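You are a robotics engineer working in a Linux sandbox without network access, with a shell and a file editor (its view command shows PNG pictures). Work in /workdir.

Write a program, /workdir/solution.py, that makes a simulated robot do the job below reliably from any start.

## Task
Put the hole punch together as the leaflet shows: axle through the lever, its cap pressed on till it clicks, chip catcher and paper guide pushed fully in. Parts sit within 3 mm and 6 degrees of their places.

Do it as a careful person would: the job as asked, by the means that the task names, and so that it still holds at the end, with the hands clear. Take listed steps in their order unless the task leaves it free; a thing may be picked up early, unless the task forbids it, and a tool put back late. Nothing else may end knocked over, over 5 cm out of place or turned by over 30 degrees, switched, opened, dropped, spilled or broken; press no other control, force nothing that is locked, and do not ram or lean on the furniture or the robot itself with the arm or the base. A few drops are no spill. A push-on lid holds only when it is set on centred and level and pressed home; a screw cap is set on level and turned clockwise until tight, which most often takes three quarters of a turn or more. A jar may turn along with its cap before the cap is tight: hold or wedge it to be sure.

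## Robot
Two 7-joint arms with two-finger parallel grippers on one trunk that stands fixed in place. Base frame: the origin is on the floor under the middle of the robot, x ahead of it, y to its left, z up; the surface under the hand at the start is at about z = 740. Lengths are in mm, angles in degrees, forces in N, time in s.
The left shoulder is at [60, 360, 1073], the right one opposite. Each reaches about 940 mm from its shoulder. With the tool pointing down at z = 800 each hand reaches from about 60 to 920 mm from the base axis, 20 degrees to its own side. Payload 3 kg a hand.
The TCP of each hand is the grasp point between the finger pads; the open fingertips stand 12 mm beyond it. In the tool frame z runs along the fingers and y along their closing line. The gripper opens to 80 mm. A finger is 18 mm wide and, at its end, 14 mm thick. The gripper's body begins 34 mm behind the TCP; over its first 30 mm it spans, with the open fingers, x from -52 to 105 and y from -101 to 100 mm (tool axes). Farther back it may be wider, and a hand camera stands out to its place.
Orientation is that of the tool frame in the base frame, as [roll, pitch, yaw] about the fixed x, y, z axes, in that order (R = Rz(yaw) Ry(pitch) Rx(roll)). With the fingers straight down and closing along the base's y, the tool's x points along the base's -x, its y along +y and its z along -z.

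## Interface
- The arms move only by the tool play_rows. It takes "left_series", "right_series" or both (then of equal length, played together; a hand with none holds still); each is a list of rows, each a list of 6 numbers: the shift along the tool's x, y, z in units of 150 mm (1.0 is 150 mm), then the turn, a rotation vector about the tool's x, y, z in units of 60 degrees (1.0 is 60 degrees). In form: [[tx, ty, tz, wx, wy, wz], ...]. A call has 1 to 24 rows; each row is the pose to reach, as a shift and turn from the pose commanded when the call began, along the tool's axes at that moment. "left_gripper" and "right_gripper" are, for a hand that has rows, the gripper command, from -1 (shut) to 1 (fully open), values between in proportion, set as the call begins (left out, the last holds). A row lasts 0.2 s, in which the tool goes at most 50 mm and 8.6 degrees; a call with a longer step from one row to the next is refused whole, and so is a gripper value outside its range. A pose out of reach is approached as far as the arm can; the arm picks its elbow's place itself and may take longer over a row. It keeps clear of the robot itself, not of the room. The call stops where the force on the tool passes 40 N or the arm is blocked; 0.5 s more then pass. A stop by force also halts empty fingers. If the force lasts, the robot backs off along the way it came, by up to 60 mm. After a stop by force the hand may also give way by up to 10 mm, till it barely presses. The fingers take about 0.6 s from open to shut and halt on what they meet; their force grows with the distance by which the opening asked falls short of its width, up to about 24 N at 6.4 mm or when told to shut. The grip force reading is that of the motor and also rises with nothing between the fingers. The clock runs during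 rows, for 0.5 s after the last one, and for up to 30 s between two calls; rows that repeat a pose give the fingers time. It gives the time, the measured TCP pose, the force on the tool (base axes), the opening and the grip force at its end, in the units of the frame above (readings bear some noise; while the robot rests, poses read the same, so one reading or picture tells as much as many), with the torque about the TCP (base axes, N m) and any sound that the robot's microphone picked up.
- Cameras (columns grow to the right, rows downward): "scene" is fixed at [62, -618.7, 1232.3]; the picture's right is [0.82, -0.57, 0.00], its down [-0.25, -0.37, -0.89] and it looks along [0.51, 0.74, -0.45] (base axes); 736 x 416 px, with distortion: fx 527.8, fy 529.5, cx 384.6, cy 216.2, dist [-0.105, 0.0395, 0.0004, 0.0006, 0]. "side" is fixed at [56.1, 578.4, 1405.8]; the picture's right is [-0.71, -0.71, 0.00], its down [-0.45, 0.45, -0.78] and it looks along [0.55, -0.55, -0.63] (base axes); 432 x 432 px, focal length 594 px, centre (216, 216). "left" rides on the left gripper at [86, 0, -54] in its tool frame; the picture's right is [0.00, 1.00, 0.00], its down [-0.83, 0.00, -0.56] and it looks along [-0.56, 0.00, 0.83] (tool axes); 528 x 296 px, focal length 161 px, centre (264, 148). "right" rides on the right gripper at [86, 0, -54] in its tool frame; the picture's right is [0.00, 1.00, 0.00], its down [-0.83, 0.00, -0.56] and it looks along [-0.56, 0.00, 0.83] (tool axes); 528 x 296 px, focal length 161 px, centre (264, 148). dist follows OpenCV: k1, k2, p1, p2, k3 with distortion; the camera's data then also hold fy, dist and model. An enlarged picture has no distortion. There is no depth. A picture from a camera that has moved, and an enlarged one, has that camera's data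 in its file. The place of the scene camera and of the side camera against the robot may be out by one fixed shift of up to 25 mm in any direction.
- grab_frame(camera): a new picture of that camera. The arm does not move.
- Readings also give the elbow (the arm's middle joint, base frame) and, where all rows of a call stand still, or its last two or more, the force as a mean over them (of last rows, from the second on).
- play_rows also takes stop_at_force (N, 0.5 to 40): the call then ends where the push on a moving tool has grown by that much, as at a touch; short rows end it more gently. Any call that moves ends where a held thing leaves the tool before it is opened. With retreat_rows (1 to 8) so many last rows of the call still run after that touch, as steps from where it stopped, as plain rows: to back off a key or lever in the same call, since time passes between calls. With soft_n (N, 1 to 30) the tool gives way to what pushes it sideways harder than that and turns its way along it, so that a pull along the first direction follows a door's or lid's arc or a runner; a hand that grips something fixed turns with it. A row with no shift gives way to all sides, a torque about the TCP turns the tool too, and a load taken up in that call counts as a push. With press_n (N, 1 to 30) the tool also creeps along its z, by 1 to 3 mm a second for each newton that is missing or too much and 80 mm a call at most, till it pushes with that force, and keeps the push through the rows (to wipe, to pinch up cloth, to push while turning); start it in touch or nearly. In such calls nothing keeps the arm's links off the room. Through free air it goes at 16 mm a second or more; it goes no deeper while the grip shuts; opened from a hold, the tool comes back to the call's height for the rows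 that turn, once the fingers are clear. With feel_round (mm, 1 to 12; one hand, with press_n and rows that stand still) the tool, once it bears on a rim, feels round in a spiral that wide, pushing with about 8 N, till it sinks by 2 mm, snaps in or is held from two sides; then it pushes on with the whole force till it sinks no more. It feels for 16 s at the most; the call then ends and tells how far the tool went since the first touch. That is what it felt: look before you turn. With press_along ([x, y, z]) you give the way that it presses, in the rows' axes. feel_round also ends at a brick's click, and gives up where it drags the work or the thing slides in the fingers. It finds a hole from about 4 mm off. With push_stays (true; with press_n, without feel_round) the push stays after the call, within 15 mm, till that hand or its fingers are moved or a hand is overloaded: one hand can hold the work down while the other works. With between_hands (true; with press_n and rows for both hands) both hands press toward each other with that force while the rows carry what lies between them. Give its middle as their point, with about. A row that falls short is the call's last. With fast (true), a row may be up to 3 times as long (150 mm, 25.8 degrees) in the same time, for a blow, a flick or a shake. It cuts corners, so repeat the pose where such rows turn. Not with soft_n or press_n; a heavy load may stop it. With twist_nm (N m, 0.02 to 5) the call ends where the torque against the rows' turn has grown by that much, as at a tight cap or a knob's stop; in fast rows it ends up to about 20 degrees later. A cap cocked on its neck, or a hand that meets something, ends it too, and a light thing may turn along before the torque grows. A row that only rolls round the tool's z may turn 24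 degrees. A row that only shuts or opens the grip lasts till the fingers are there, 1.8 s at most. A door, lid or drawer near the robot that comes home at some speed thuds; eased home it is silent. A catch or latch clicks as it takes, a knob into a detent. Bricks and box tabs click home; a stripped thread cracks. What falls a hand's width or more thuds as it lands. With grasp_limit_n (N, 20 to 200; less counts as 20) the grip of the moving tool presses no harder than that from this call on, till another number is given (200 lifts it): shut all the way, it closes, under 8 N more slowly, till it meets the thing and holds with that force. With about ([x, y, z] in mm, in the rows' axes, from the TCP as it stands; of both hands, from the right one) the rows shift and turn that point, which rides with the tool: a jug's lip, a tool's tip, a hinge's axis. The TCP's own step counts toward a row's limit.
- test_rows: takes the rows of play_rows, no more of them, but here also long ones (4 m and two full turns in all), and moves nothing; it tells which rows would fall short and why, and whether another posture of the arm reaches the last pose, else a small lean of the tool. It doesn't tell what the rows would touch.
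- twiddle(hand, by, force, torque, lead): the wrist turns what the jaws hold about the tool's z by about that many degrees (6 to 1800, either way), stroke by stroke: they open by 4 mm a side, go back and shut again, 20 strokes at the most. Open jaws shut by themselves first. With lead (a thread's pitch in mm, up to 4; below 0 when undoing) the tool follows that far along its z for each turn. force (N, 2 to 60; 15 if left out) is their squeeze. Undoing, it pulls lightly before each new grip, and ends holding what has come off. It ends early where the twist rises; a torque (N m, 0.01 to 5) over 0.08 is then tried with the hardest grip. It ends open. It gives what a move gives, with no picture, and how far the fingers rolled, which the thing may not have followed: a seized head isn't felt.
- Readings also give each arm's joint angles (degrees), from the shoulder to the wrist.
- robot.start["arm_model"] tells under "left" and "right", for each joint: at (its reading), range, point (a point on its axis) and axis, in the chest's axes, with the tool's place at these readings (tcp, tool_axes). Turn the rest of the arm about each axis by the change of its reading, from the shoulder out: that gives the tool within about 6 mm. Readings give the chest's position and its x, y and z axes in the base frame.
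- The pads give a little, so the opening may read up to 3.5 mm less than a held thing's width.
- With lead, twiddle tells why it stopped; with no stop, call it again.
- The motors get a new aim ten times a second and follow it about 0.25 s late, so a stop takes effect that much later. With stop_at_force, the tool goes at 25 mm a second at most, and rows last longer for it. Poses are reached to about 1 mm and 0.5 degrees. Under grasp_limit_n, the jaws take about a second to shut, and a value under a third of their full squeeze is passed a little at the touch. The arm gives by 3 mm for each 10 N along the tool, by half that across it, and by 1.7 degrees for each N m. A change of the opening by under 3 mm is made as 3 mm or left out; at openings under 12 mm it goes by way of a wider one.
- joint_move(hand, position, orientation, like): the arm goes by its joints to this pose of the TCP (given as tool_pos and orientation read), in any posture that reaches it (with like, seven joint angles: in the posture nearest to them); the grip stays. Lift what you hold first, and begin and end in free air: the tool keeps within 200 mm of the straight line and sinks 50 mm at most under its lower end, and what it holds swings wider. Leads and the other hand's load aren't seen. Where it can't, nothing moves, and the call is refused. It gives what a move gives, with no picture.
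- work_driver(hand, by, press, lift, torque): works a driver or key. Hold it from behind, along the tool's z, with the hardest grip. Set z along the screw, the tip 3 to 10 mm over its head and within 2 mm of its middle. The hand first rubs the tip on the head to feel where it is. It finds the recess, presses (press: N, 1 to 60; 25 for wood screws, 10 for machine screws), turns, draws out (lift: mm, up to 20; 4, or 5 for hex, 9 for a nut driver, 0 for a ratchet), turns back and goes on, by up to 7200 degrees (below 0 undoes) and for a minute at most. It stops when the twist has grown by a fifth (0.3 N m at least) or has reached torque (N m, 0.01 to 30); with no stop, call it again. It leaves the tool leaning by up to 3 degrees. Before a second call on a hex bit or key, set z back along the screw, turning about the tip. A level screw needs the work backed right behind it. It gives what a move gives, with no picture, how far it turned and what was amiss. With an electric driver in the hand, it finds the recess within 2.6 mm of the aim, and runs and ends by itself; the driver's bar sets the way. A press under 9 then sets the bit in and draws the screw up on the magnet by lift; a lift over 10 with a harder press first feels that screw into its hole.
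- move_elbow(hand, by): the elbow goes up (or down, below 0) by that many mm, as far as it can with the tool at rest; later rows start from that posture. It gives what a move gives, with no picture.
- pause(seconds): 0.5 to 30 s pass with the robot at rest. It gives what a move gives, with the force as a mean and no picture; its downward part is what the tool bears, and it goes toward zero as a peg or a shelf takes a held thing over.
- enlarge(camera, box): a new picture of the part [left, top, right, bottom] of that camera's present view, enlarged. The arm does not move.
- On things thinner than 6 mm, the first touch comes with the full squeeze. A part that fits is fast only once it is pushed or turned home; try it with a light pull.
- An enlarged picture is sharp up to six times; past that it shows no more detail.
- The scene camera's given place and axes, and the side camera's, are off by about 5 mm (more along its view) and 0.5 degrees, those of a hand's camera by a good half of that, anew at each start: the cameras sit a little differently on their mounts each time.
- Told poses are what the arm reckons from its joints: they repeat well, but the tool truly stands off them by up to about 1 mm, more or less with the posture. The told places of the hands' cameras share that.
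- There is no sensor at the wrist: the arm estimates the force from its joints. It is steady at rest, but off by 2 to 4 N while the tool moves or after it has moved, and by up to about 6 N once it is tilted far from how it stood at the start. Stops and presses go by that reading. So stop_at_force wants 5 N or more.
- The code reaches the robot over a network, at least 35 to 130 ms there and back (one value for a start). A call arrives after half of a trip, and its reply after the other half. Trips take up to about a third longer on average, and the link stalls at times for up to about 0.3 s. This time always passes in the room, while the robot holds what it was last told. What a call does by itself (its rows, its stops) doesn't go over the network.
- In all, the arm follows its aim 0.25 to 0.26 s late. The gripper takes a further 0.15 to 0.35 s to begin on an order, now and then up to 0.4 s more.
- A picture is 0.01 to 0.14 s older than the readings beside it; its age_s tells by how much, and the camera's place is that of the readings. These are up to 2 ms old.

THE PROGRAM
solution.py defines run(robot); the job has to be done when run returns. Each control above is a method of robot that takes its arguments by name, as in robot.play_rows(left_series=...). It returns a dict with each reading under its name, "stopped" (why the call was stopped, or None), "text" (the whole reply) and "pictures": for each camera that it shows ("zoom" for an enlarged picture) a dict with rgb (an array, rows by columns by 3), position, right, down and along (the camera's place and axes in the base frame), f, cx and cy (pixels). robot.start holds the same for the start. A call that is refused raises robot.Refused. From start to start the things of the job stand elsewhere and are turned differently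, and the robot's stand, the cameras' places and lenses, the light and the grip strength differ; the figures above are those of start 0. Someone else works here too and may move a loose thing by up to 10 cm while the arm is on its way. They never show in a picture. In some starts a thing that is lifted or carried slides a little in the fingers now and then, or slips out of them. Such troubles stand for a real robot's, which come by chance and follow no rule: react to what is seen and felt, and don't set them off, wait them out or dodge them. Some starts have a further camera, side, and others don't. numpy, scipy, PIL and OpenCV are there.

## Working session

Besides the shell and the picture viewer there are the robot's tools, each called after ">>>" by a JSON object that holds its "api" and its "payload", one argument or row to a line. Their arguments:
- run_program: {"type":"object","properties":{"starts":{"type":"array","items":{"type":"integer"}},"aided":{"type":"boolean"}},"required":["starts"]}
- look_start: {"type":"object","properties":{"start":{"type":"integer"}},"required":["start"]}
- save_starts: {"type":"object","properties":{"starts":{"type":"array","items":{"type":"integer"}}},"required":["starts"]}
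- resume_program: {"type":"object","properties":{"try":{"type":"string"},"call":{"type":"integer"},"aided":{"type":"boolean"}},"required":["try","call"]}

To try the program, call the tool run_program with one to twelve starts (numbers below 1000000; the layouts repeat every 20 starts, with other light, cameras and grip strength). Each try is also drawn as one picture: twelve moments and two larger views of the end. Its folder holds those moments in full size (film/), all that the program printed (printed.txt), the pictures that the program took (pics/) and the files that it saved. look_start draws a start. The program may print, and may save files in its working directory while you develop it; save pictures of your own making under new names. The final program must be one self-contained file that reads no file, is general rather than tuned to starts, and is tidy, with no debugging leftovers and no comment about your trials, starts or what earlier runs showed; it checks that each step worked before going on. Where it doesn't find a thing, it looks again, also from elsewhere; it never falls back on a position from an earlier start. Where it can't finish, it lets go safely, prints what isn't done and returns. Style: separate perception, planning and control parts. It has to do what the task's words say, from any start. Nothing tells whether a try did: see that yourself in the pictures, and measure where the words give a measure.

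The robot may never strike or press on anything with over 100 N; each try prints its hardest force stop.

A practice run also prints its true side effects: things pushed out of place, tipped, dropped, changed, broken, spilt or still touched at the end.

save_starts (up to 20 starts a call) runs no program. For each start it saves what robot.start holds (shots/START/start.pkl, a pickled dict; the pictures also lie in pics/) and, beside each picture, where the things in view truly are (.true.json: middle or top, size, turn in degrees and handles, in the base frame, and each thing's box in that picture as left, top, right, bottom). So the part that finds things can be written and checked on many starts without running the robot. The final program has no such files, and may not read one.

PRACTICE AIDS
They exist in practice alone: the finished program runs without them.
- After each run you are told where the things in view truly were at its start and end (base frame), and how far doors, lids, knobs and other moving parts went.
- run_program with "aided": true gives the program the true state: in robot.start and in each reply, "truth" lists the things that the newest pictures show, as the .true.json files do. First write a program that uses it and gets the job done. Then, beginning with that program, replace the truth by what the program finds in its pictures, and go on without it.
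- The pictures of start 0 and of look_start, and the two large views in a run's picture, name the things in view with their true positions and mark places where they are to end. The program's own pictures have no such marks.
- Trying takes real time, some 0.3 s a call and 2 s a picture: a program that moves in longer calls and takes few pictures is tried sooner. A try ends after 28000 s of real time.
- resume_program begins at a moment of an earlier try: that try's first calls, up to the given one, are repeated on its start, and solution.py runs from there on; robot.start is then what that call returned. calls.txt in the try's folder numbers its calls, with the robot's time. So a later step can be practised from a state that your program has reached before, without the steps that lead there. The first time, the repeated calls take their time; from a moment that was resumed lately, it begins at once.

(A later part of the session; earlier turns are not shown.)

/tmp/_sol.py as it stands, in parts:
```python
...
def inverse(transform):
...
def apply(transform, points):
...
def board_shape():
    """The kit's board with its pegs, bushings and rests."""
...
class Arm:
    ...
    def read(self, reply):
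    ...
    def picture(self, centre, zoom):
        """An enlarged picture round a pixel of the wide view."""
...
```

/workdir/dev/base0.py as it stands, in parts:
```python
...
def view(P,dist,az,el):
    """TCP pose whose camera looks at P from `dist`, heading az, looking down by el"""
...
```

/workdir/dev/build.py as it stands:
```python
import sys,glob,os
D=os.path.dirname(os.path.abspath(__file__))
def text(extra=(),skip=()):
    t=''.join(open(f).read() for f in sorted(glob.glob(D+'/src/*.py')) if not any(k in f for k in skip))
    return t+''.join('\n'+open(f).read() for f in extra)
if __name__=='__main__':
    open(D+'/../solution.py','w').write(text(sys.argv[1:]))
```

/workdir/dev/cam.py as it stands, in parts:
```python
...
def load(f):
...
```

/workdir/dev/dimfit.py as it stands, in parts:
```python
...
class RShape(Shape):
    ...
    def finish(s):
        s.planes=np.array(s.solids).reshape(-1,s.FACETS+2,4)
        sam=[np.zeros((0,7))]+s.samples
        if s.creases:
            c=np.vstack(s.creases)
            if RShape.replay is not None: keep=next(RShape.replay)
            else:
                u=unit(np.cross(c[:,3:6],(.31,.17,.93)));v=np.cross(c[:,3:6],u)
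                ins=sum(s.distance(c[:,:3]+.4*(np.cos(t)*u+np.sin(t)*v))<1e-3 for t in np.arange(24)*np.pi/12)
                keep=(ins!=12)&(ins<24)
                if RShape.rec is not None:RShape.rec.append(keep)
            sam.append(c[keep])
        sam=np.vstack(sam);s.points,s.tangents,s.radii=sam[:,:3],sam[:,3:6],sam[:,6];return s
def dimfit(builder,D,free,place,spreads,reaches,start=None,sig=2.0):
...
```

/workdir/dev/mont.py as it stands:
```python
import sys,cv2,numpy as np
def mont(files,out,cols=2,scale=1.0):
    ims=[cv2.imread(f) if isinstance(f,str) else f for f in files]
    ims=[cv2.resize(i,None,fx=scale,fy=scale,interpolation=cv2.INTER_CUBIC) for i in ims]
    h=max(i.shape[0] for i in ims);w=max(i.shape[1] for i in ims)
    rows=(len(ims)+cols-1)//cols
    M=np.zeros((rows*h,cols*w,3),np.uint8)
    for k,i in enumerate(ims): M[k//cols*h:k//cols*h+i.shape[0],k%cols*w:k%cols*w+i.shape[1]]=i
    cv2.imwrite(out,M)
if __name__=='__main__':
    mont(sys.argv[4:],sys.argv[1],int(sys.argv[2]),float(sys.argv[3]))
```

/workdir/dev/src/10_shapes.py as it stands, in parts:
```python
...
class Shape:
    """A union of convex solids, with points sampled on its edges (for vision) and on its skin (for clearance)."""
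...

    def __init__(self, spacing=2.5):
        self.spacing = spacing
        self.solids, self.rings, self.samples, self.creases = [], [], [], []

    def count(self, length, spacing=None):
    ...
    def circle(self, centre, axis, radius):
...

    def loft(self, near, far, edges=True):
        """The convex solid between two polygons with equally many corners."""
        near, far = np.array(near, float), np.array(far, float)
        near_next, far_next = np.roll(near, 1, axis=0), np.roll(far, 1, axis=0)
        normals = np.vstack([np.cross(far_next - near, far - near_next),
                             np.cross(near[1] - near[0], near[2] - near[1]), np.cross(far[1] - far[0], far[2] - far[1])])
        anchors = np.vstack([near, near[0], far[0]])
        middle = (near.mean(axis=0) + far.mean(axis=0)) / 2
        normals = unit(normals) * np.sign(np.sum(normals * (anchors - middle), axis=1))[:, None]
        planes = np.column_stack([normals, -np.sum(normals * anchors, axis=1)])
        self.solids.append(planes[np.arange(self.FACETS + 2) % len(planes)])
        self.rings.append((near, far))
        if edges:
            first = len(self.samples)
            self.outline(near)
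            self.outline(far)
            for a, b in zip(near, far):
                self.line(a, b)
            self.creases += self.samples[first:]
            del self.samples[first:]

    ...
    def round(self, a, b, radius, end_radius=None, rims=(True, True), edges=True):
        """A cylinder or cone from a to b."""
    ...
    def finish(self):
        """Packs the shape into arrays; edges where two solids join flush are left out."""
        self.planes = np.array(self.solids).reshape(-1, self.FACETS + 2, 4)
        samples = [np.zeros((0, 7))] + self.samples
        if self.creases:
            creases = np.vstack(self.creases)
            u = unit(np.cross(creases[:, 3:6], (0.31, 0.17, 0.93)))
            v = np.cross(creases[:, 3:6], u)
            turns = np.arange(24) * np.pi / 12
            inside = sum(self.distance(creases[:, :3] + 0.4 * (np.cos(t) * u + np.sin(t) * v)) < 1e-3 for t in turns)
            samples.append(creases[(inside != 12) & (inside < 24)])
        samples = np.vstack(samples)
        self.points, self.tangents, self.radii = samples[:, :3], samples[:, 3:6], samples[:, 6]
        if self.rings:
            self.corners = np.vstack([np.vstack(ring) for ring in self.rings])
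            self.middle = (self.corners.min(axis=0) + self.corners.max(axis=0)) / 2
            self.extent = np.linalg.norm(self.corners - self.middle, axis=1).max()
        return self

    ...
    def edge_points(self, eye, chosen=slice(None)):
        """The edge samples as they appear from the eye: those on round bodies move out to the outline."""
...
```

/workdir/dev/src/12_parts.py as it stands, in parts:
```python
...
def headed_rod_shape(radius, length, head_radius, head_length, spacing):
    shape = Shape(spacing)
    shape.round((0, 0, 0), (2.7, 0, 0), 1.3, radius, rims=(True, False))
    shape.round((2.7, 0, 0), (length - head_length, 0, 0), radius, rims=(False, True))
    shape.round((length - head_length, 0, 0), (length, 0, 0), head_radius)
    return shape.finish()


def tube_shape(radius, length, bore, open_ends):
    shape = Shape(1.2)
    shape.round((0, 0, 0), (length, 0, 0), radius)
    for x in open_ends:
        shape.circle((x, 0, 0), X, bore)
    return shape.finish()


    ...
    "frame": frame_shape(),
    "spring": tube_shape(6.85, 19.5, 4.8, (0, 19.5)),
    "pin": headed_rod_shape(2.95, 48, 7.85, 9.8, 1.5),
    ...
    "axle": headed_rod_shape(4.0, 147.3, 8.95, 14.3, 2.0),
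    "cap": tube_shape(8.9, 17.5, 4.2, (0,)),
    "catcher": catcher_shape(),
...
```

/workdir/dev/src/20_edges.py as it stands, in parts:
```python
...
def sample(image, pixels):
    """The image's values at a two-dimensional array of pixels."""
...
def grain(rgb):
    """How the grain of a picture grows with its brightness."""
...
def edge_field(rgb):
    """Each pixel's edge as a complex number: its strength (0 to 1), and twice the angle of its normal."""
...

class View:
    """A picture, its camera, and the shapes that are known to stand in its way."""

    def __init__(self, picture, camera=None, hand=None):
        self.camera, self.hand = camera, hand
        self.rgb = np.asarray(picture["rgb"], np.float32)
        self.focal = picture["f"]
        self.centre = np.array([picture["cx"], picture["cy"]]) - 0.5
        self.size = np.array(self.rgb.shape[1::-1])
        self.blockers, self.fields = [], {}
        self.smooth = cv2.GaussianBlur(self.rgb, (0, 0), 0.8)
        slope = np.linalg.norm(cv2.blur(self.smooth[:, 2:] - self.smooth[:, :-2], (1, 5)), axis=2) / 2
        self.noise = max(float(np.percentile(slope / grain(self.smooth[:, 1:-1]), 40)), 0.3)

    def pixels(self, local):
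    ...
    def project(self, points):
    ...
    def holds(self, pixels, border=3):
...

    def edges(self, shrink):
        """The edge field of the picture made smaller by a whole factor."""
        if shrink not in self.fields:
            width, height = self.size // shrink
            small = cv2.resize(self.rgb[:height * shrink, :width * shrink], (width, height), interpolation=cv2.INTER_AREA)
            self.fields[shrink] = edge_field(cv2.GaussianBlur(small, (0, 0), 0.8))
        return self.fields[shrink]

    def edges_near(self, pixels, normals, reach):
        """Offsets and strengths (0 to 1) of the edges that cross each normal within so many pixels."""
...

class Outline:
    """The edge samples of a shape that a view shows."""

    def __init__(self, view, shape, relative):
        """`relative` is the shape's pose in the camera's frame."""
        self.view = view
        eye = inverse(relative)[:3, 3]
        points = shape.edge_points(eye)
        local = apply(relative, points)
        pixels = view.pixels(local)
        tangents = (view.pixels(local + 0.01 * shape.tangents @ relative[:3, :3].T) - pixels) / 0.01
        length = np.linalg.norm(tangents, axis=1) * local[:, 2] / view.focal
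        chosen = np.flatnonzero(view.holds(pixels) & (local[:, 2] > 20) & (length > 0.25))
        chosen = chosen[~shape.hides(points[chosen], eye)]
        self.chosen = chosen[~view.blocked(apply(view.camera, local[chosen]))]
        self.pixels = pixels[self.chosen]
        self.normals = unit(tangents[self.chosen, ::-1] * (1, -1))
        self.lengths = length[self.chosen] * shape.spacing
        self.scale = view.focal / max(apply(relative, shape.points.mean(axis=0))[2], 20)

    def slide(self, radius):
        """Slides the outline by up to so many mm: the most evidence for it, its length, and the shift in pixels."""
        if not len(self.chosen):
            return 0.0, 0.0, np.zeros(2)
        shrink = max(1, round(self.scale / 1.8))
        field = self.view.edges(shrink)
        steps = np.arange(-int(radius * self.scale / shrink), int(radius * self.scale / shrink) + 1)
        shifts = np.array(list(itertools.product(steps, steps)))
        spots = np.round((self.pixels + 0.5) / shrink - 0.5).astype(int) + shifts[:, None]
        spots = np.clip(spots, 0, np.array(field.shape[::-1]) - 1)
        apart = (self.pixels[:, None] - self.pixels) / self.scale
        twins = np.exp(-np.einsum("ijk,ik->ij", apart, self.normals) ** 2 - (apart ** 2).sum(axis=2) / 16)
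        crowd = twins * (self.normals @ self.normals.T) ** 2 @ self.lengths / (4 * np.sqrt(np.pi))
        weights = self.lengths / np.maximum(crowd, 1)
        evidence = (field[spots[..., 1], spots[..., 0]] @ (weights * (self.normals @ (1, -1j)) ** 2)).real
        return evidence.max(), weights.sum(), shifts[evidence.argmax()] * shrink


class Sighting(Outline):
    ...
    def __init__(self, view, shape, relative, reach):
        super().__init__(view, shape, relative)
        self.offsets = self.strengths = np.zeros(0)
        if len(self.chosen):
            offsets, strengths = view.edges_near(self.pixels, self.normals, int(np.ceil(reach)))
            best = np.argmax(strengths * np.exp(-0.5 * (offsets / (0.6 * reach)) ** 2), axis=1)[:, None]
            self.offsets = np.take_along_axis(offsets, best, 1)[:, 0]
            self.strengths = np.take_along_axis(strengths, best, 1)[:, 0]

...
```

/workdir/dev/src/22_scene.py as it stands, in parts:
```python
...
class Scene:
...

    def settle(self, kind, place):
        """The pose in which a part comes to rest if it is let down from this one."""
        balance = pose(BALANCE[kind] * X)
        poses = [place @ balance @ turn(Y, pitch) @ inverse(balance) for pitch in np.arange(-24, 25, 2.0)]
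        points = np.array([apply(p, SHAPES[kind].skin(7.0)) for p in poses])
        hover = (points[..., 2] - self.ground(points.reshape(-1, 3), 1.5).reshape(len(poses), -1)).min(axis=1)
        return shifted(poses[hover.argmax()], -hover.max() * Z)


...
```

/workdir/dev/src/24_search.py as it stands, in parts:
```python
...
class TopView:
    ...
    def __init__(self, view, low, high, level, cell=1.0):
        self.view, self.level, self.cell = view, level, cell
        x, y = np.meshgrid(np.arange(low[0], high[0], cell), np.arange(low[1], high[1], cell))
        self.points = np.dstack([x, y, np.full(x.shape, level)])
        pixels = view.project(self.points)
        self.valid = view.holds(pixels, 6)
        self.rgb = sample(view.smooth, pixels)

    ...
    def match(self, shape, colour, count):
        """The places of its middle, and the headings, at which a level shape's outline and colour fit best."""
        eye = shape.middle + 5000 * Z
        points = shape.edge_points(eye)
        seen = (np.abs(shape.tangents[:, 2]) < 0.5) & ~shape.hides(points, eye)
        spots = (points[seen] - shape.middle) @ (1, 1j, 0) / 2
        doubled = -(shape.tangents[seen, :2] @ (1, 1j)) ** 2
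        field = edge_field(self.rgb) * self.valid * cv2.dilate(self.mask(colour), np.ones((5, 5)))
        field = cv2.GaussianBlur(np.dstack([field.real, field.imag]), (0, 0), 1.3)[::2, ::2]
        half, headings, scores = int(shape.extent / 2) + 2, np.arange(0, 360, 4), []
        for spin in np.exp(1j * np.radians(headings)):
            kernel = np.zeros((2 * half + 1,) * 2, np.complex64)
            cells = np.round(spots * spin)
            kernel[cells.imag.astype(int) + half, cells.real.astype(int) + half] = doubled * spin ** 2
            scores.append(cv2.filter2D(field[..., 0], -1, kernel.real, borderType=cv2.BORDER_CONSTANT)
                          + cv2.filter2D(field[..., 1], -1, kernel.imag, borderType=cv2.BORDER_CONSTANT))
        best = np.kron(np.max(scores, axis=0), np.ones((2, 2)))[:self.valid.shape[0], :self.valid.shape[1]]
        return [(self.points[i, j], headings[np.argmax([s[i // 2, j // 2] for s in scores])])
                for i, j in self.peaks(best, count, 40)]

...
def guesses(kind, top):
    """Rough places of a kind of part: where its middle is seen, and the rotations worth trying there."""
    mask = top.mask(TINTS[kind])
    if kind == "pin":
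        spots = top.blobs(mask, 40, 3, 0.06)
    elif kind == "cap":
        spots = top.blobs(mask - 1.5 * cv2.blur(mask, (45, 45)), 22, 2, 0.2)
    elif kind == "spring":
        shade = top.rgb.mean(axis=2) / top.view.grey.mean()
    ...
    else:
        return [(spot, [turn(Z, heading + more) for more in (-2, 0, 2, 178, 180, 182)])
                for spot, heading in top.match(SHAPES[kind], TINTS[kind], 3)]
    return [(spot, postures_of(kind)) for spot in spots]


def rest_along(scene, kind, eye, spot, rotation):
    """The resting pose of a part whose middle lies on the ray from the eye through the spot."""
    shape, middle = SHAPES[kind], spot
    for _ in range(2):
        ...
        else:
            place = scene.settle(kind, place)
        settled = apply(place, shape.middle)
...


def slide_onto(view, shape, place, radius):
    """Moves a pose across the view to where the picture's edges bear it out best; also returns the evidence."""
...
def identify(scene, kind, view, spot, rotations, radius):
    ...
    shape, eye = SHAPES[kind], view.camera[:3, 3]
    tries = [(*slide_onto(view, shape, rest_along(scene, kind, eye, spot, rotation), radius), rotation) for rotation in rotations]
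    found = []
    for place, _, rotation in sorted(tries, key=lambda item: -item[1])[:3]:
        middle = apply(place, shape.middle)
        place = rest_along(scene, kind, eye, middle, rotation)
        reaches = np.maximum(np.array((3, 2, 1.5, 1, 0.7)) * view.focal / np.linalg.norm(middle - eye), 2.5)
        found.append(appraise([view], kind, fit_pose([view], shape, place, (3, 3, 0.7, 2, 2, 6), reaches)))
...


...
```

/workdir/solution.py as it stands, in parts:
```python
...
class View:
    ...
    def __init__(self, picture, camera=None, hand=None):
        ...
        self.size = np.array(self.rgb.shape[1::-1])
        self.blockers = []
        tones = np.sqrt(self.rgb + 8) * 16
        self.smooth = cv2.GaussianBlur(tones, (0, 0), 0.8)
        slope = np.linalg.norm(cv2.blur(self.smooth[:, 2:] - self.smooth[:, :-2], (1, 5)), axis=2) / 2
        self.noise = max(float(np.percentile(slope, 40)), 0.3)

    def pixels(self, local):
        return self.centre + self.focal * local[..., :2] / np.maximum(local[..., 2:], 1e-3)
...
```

View /tmp/m.png

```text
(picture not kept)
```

```bash
cd /workdir/dev
python3 - <<'E'
from lib import *
f=sorted(glob.glob('../runs/006_start0/pics/*zoom*.png'))
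ims=[]
for i,c in((3,(247,90)),(20,(264,160))):
    im=cv2.imread(f[i]);ims.append(np.pad(im,((70,70),(70,70),(0,0)))[c[1]:c[1]+140,c[0]:c[0]+140])
L=pickle.load(open('../runs/010_start5/log.pkl','rb'))
ims.append(L['shots'][5][1]['rgb'][:,:,::-1][:140,:140].copy())
mont([np.clip(i*1.2,0,255).astype(np.uint8) for i in ims],'/tmp/m.png',3,4.4)
E
```

```text
(no output)
```

View /tmp/m.png

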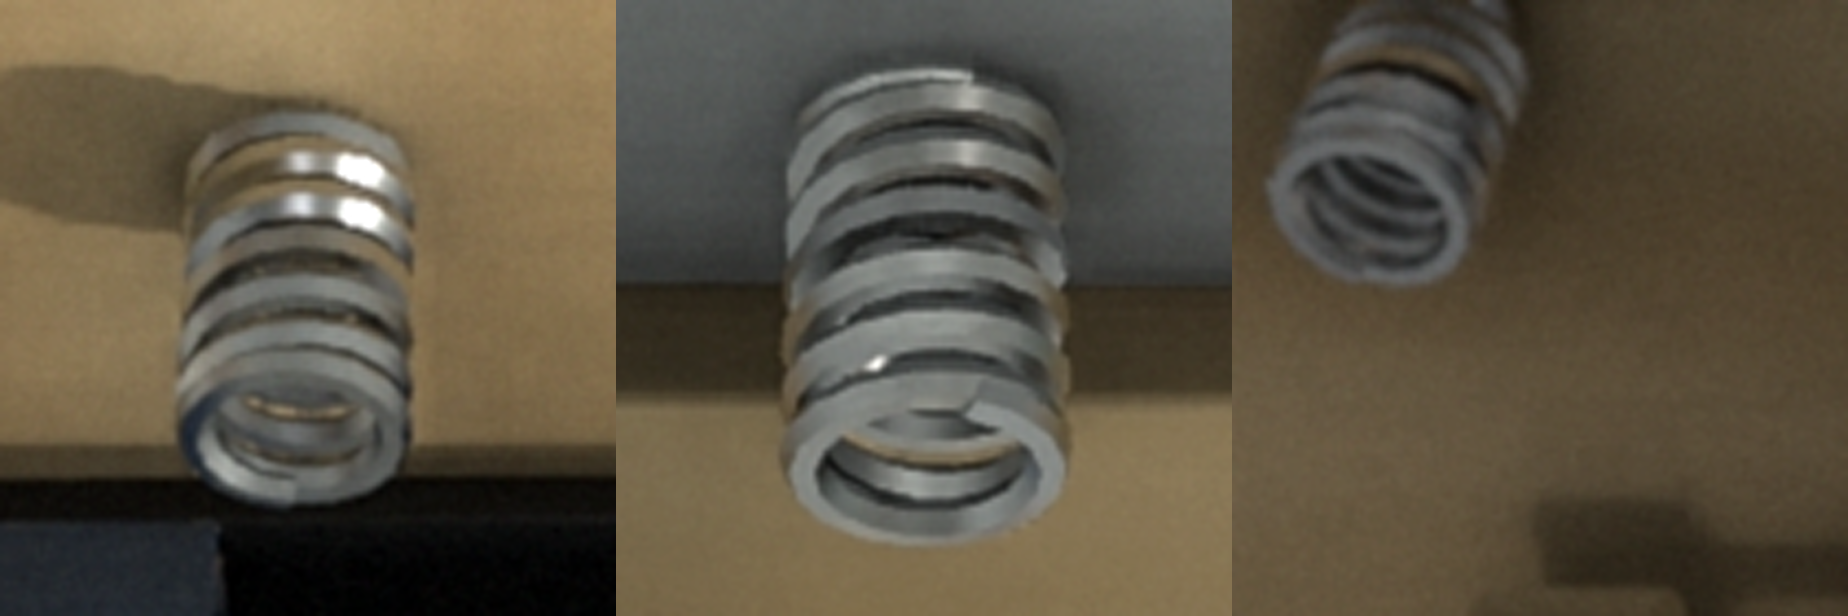

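```bash
cd /workdir/dev; python3 - <<'E'
def sub(f,*pairs):
    s=open(f).read()
    for a,b in zip(pairs[::2],pairs[1::2]):
        assert a in s,(f,a)
        s=s.replace(a,b)
    open(f,'w').write(s)
open('ed.py','w').write('''def sub(f,*pairs):
    f='/workdir/dev/src/'+f if '/' not in f and f[0].isdigit() else f
    s=open(f).read()
    for a,b in zip(pairs[::2],pairs[1::2]):
        assert a in s,(f,a)
        s=s.replace(a,b)
    open(f,'w').write(s)
''')
sub('src/10_shapes.py','''    def __init__(self, spacing=2.5):
        self.spacing = spacing
        self.solids, self.rings, self.samples, self.creases = [], [], [], []
''','''    def __init__(self, spacing=2.5, shiny=False):
        self.spacing, self.shiny = spacing, shiny
        self.solids, self.rings, self.samples, self.creases, self.stripes = [], [], [], [], []
''','''    def loft(self, near''','''    def stripe(self, centre, axis, radius):
        """A circle that stands for a texture of edges, whose exact places are not known."""
        self.circle(centre, axis, radius)
        self.stripes.append(self.samples.pop())

    def loft(self, near''','''        samples = np.vstack(samples)
''','''        self.sharp = sum(map(len, samples))
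        samples = np.vstack(samples + self.stripes)
''')
sub('src/12_parts.py','''    shape = Shape(spacing)
    shape.round((0, 0, 0), (2.7''','''    shape = Shape(spacing, shiny=True)
    shape.round((0, 0, 0), (2.7''','''def tube_shape(radius, length, bore, open_ends):
    shape = Shape(1.2)
    shape.round((0, 0, 0), (length, 0, 0), radius)
    for x in open_ends:
        shape.circle((x, 0, 0), X, bore)
    return shape.finish()
''','''def spring_shape():
    shape = Shape(1.2)
    shape.round((0, 0, 0), (19.5, 0, 0), 6.85)
    for x in (0, 19.5):
        shape.circle((x, 0, 0), X, 4.8)
    for x in np.linspace(2, 17.5, 8):
        shape.stripe((x, 0, 0), X, 6.85)
    return shape.finish()


def cap_shape():
    shape = Shape(1.2)
    shape.round((0, 0, 0), (16.8, 0, 0), 8.9, rims=(True, False))
    shape.round((16.8, 0, 0), (17.8, 0, 0), 8.9, 7.8, rims=(False, True))
    shape.circle((0, 0, 0), X, 4.6)
    return shape.finish()
''','tube_shape(6.85, 19.5, 4.8, (0, 19.5))','spring_shape()','tube_shape(8.9, 17.5, 4.2, (0,))','cap_shape()')
sub('src/20_edges.py','''class View:
    """A picture, its camera''','''class Layer:
    """An image in which edges are sought."""

    def __init__(self, rgb):
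        self.rgb, self.fields = rgb, {}
        self.smooth = cv2.GaussianBlur(rgb, (0, 0), 0.8)
        slope = np.linalg.norm(cv2.blur(self.smooth[:, 2:] - self.smooth[:, :-2], (1, 5)), axis=2) / 2
        self.noise = max(float(np.percentile(slope / grain(self.smooth[:, 1:-1]), 40)), 0.3)

@@EDGES@@

class View(Layer):
    """A picture, its camera''','''        self.rgb = np.asarray(picture["rgb"], np.float32)
''','''        super().__init__(np.asarray(picture["rgb"], np.float32))
''','''        self.blockers, self.fields = [], {}
        self.smooth = cv2.GaussianBlur(self.rgb, (0, 0), 0.8)
        slope = np.linalg.norm(cv2.blur(self.smooth[:, 2:] - self.smooth[:, :-2], (1, 5)), axis=2) / 2
        self.noise = max(float(np.percentile(slope / grain(self.smooth[:, 1:-1]), 40)), 0.3)
''','''        self.blockers = []

    @functools.cached_property
    def matte(self):
        """The picture with most of its brightness taken out, so that gleams and shadows fade and colours stay."""
        return Layer(self.rgb * (110 / (self.rgb.mean(axis=2, keepdims=True) + 10)) ** 0.85)
''','''        self.view = view
        eye = inverse(relative)[:3, 3]
        points = shape.edge_points(eye)''','''        self.view, self.layer = view, view.matte if shape.shiny else view
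        eye = inverse(relative)[:3, 3]
        points = shape.edge_points(eye)''','self.view.edges(shrink)','self.layer.edges(shrink)','view.edges_near(self.pixels','self.layer.edges_near(self.pixels',
'''            self.strengths = np.take_along_axis(strengths, best, 1)[:, 0]''','''            self.strengths = np.take_along_axis(strengths, best, 1)[:, 0] * (self.chosen < shape.sharp)''','width, height = self.size // shrink','height, width = np.array(self.rgb.shape[:2]) // shrink')
s=open('src/20_edges.py').read()
i=s.index('    def edges(self, shrink):');j=s.index('\n\nclass Outline:')
blk=s[i:j];s=s[:i].rstrip()+'\n'+s[j:];s=s.replace('@@EDGES@@',blk)
open('src/20_edges.py','w').write(s)
sub('src/24_search.py','''def rest_along(scene, kind, eye, spot, rotation):
    """The resting pose of a part whose middle lies on the ray from the eye through the spot."""''','''def rest_along(scene, kind, eye, spot, rotation, tipping):
    """The resting pose of a part whose middle lies on the ray from the eye through the spot."""''','scene.settle(kind, place)','scene.settle(kind, place, tipping)',
'''    tries = [(*slide_onto(view, shape, rest_along(scene, kind, eye, spot, rotation), radius), rotation) for rotation in rotations]
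    found = []
    for place, _, rotation in sorted(tries, key=lambda item: -item[1])[:3]:
        middle = apply(place, shape.middle)
        place = rest_along(scene, kind, eye, middle, rotation)
''','''    tries = [(*slide_onto(view, shape, rest_along(scene, kind, eye, spot, rotation, 24), radius), rotation)
             for rotation in rotations]
    found = []
    for (place, _, rotation), tipping in itertools.product(sorted(tries, key=lambda item: -item[1])[:2], (24, 0)):
        middle = apply(place, shape.middle)
        place, _ = slide_onto(view, shape, rest_along(scene, kind, eye, middle, rotation, tipping), 4)
''','''        field = edge_field(self.rgb) * self.valid''','''        field = edge_field(sample((self.view.matte if shape.shiny else self.view).smooth, self.pixels)) * self.valid''','''        pixels = view.project(self.points)
        self.valid = view.holds(pixels, 6)
        self.rgb = sample(view.smooth, pixels)''','''        self.pixels = view.project(self.points)
        self.valid = view.holds(self.pixels, 6)
        self.rgb = sample(view.smooth, self.pixels)''','for more in (-2, 0, 2, 178, 180, 182)','for more in (-2, -1, 0, 1, 2, 178, 179, 180, 181, 182)')
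sub('src/22_scene.py','def settle(self, kind, place):','def settle(self, kind, place, tipping=24):','np.arange(-24, 25, 2.0)','np.arange(-tipping, tipping + 1, 2.0)','''if it is let down from this one."""''','''if it is let down from this one and may tip by so much."""''')
sub('dimfit.py',"s.points,s.tangents,s.radii=sam[:,:3],sam[:,3:6],sam[:,6];return s","s.points,s.tangents,s.radii=sam[:,:3],sam[:,3:6],sam[:,6];s.sharp=len(sam);return s")
E
python3 t8.py 32 23 25 26
```

```text
32 leaf [893.47  18.49 740.     0.     0.    -1.5 ] [([894.0, 19.0, 873.0], -1.0)] 2098 [-163.18  354.45   -0.84] 1.5s
32 lever 5.1s *167 0.47 e2 | 92 0.33 e9 | 32 0.25 e87 | -77 0.07 e66 | -84 0.07 e50 | -94 0.06 e55
32 catcher 5.0s *287 0.50 e1 | 175 0.45 e1 | 175 0.37 e19 | 118 0.35 e23 | -52 0.14 e321 | -168 0.01 e316
32 guide 3.1s *127 0.50 e1 | 112 0.50 e14 | 86 0.35 e451 | 64 0.42 e443 | 26 0.25 e440 | 25 0.24 e489
32 axle 3.0s *86 0.44 e1 | 53 0.48 e33 | 37 0.41 e24 | 33 0.29 e14 | -24 0.13 e462 | -27 0.12 e27
32 pin 1.1s *49 0.51 e2 | 42 0.47 e1 | *22 0.35 e2
32 cap 0.6s *27 0.54 e1 | -3 0.17 e270 | -4 0.17 e313 | -4 0.16 e292
32 spring 1.3s *12 0.28 e1 | 10 0.25 e1 | *6 0.23 e1 | 1 0.20 e6 | -27 0.08 e340 | -27 0.10 e485
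23 leaf [976.01  -7.9  740.     0.     0.    -6.5 ] [] 2051 [-163.65  355.67   -0.84] 1.3s
23 lever 5.0s *254 0.56 e2 | 28 0.24 e85 | -21 0.17 e35 | -80 0.00 e80 | -115 0.01 e43 | -131 0.01 e68
23 catcher 5.1s *203 0.41 e1 | 132 0.33 e7 | -5 0.19 e501 | -15 0.18 e490 | -24 0.17 e605 | -58 0.14 e182
23 guide 3.1s *145 0.46 e2 | 90 0.36 e514 | 75 0.47 e504 | 49 0.29 e310 | 32 0.26 e502 | 3 0.21 e540
23 axle 3.1s *75 0.41 e1 | 74 0.56 e6 | 45 0.33 e17 | 25 0.27 e342 | -19 0.10 e29 | -30 0.11 e28
23 pin 1.2s *37 0.57 e1 | *35 0.42 e1 | -2 0.19 e11
23 cap 0.7s *26 0.53 e1 | -2 0.18 e307 | -3 0.16 e559 | -6 0.14 e611
23 spring 1.4s *26 0.40 e2 | *15 0.28 e3 | 14 0.27 e1 | 5 0.23 e5 | -10 0.09 e256 | -24 0.00 e22
25 leaf [894.8   76.66 740.     0.     0.    -2.5 ] [] 2067 [-163.98  357.8    -0.84] 1.4s
25 lever 5.7s *281 0.59 e2 | -35 0.15 e37 | -53 0.13 e65 | -97 0.00 e120 | -106 0.00 e102 | -127 0.00 e58
25 catcher 5.2s *242 0.45 e1 | 13 0.22 e221 | -38 0.16 e183 | -45 0.15 e529 | -91 0.11 e645 | -162 0.01 e114
25 guide 3.4s *158 0.60 e2 | 122 0.42 e415 | 105 0.47 e17 | 88 0.53 e390 | 37 0.27 e403 | 33 0.26 e435
25 axle 3.4s *91 0.46 e1 | 78 0.62 e17 | 62 0.37 e13 | 21 0.26 e489 | -6 0.18 e43 | -23 0.12 e78
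25 pin 1.5s *53 0.54 e2 | *52 0.52 e1 | 49 0.53 e0 | 47 0.52 e3
25 cap 0.7s *27 0.56 e1 | -0 0.19 e489 | -5 0.14 e585 | -10 0.08 e627
25 spring 1.2s *11 0.28 e0 | *2 0.22 e4 | -7 0.15 e1 | -8 0.13 e22 | -25 0.09 e361 | -29 0.08 e224
26 leaf [935.2   70.69 740.     0.     0.     4.5 ] [] 2065 [-162.87  355.21   -0.84] 1.3s
26 lever 5.2s *267 0.54 e2 | 58 0.27 e97 | 49 0.28 e18 | -5 0.19 e88 | -62 0.10 e69 | -88 0.08 e125
26 catcher 5.2s *302 0.49 e1 | 281 0.50 e1 | 113 0.35 e37 | 99 0.32 e36 | 85 0.29 e39 | 72 0.28 e42
26 guide 3.2s *205 0.58 e0 | 136 0.44 e17 | 118 0.41 e491 | 75 0.46 e482 | 41 0.27 e508 | 28 0.25 e479
26 axle 3.0s *84 0.44 e3 | 72 0.61 e32 | 70 0.59 e5 | -6 0.18 e463 | -29 0.12 e31 | -31 0.11 e26
26 pin 1.2s *50 0.52 e2 | *37 0.44 e3 | 28 0.37 e3
26 cap 0.6s *26 0.54 e5 | 2 0.22 e301 | 0 0.20 e302 | -0 0.20 e497
26 spring 1.4s *21 0.33 e1 | 12 0.27 e2 | *-9 0.14 e4 | -19 0.10 e441 | -25 0.09 e487 | -26 0.06 e411
```

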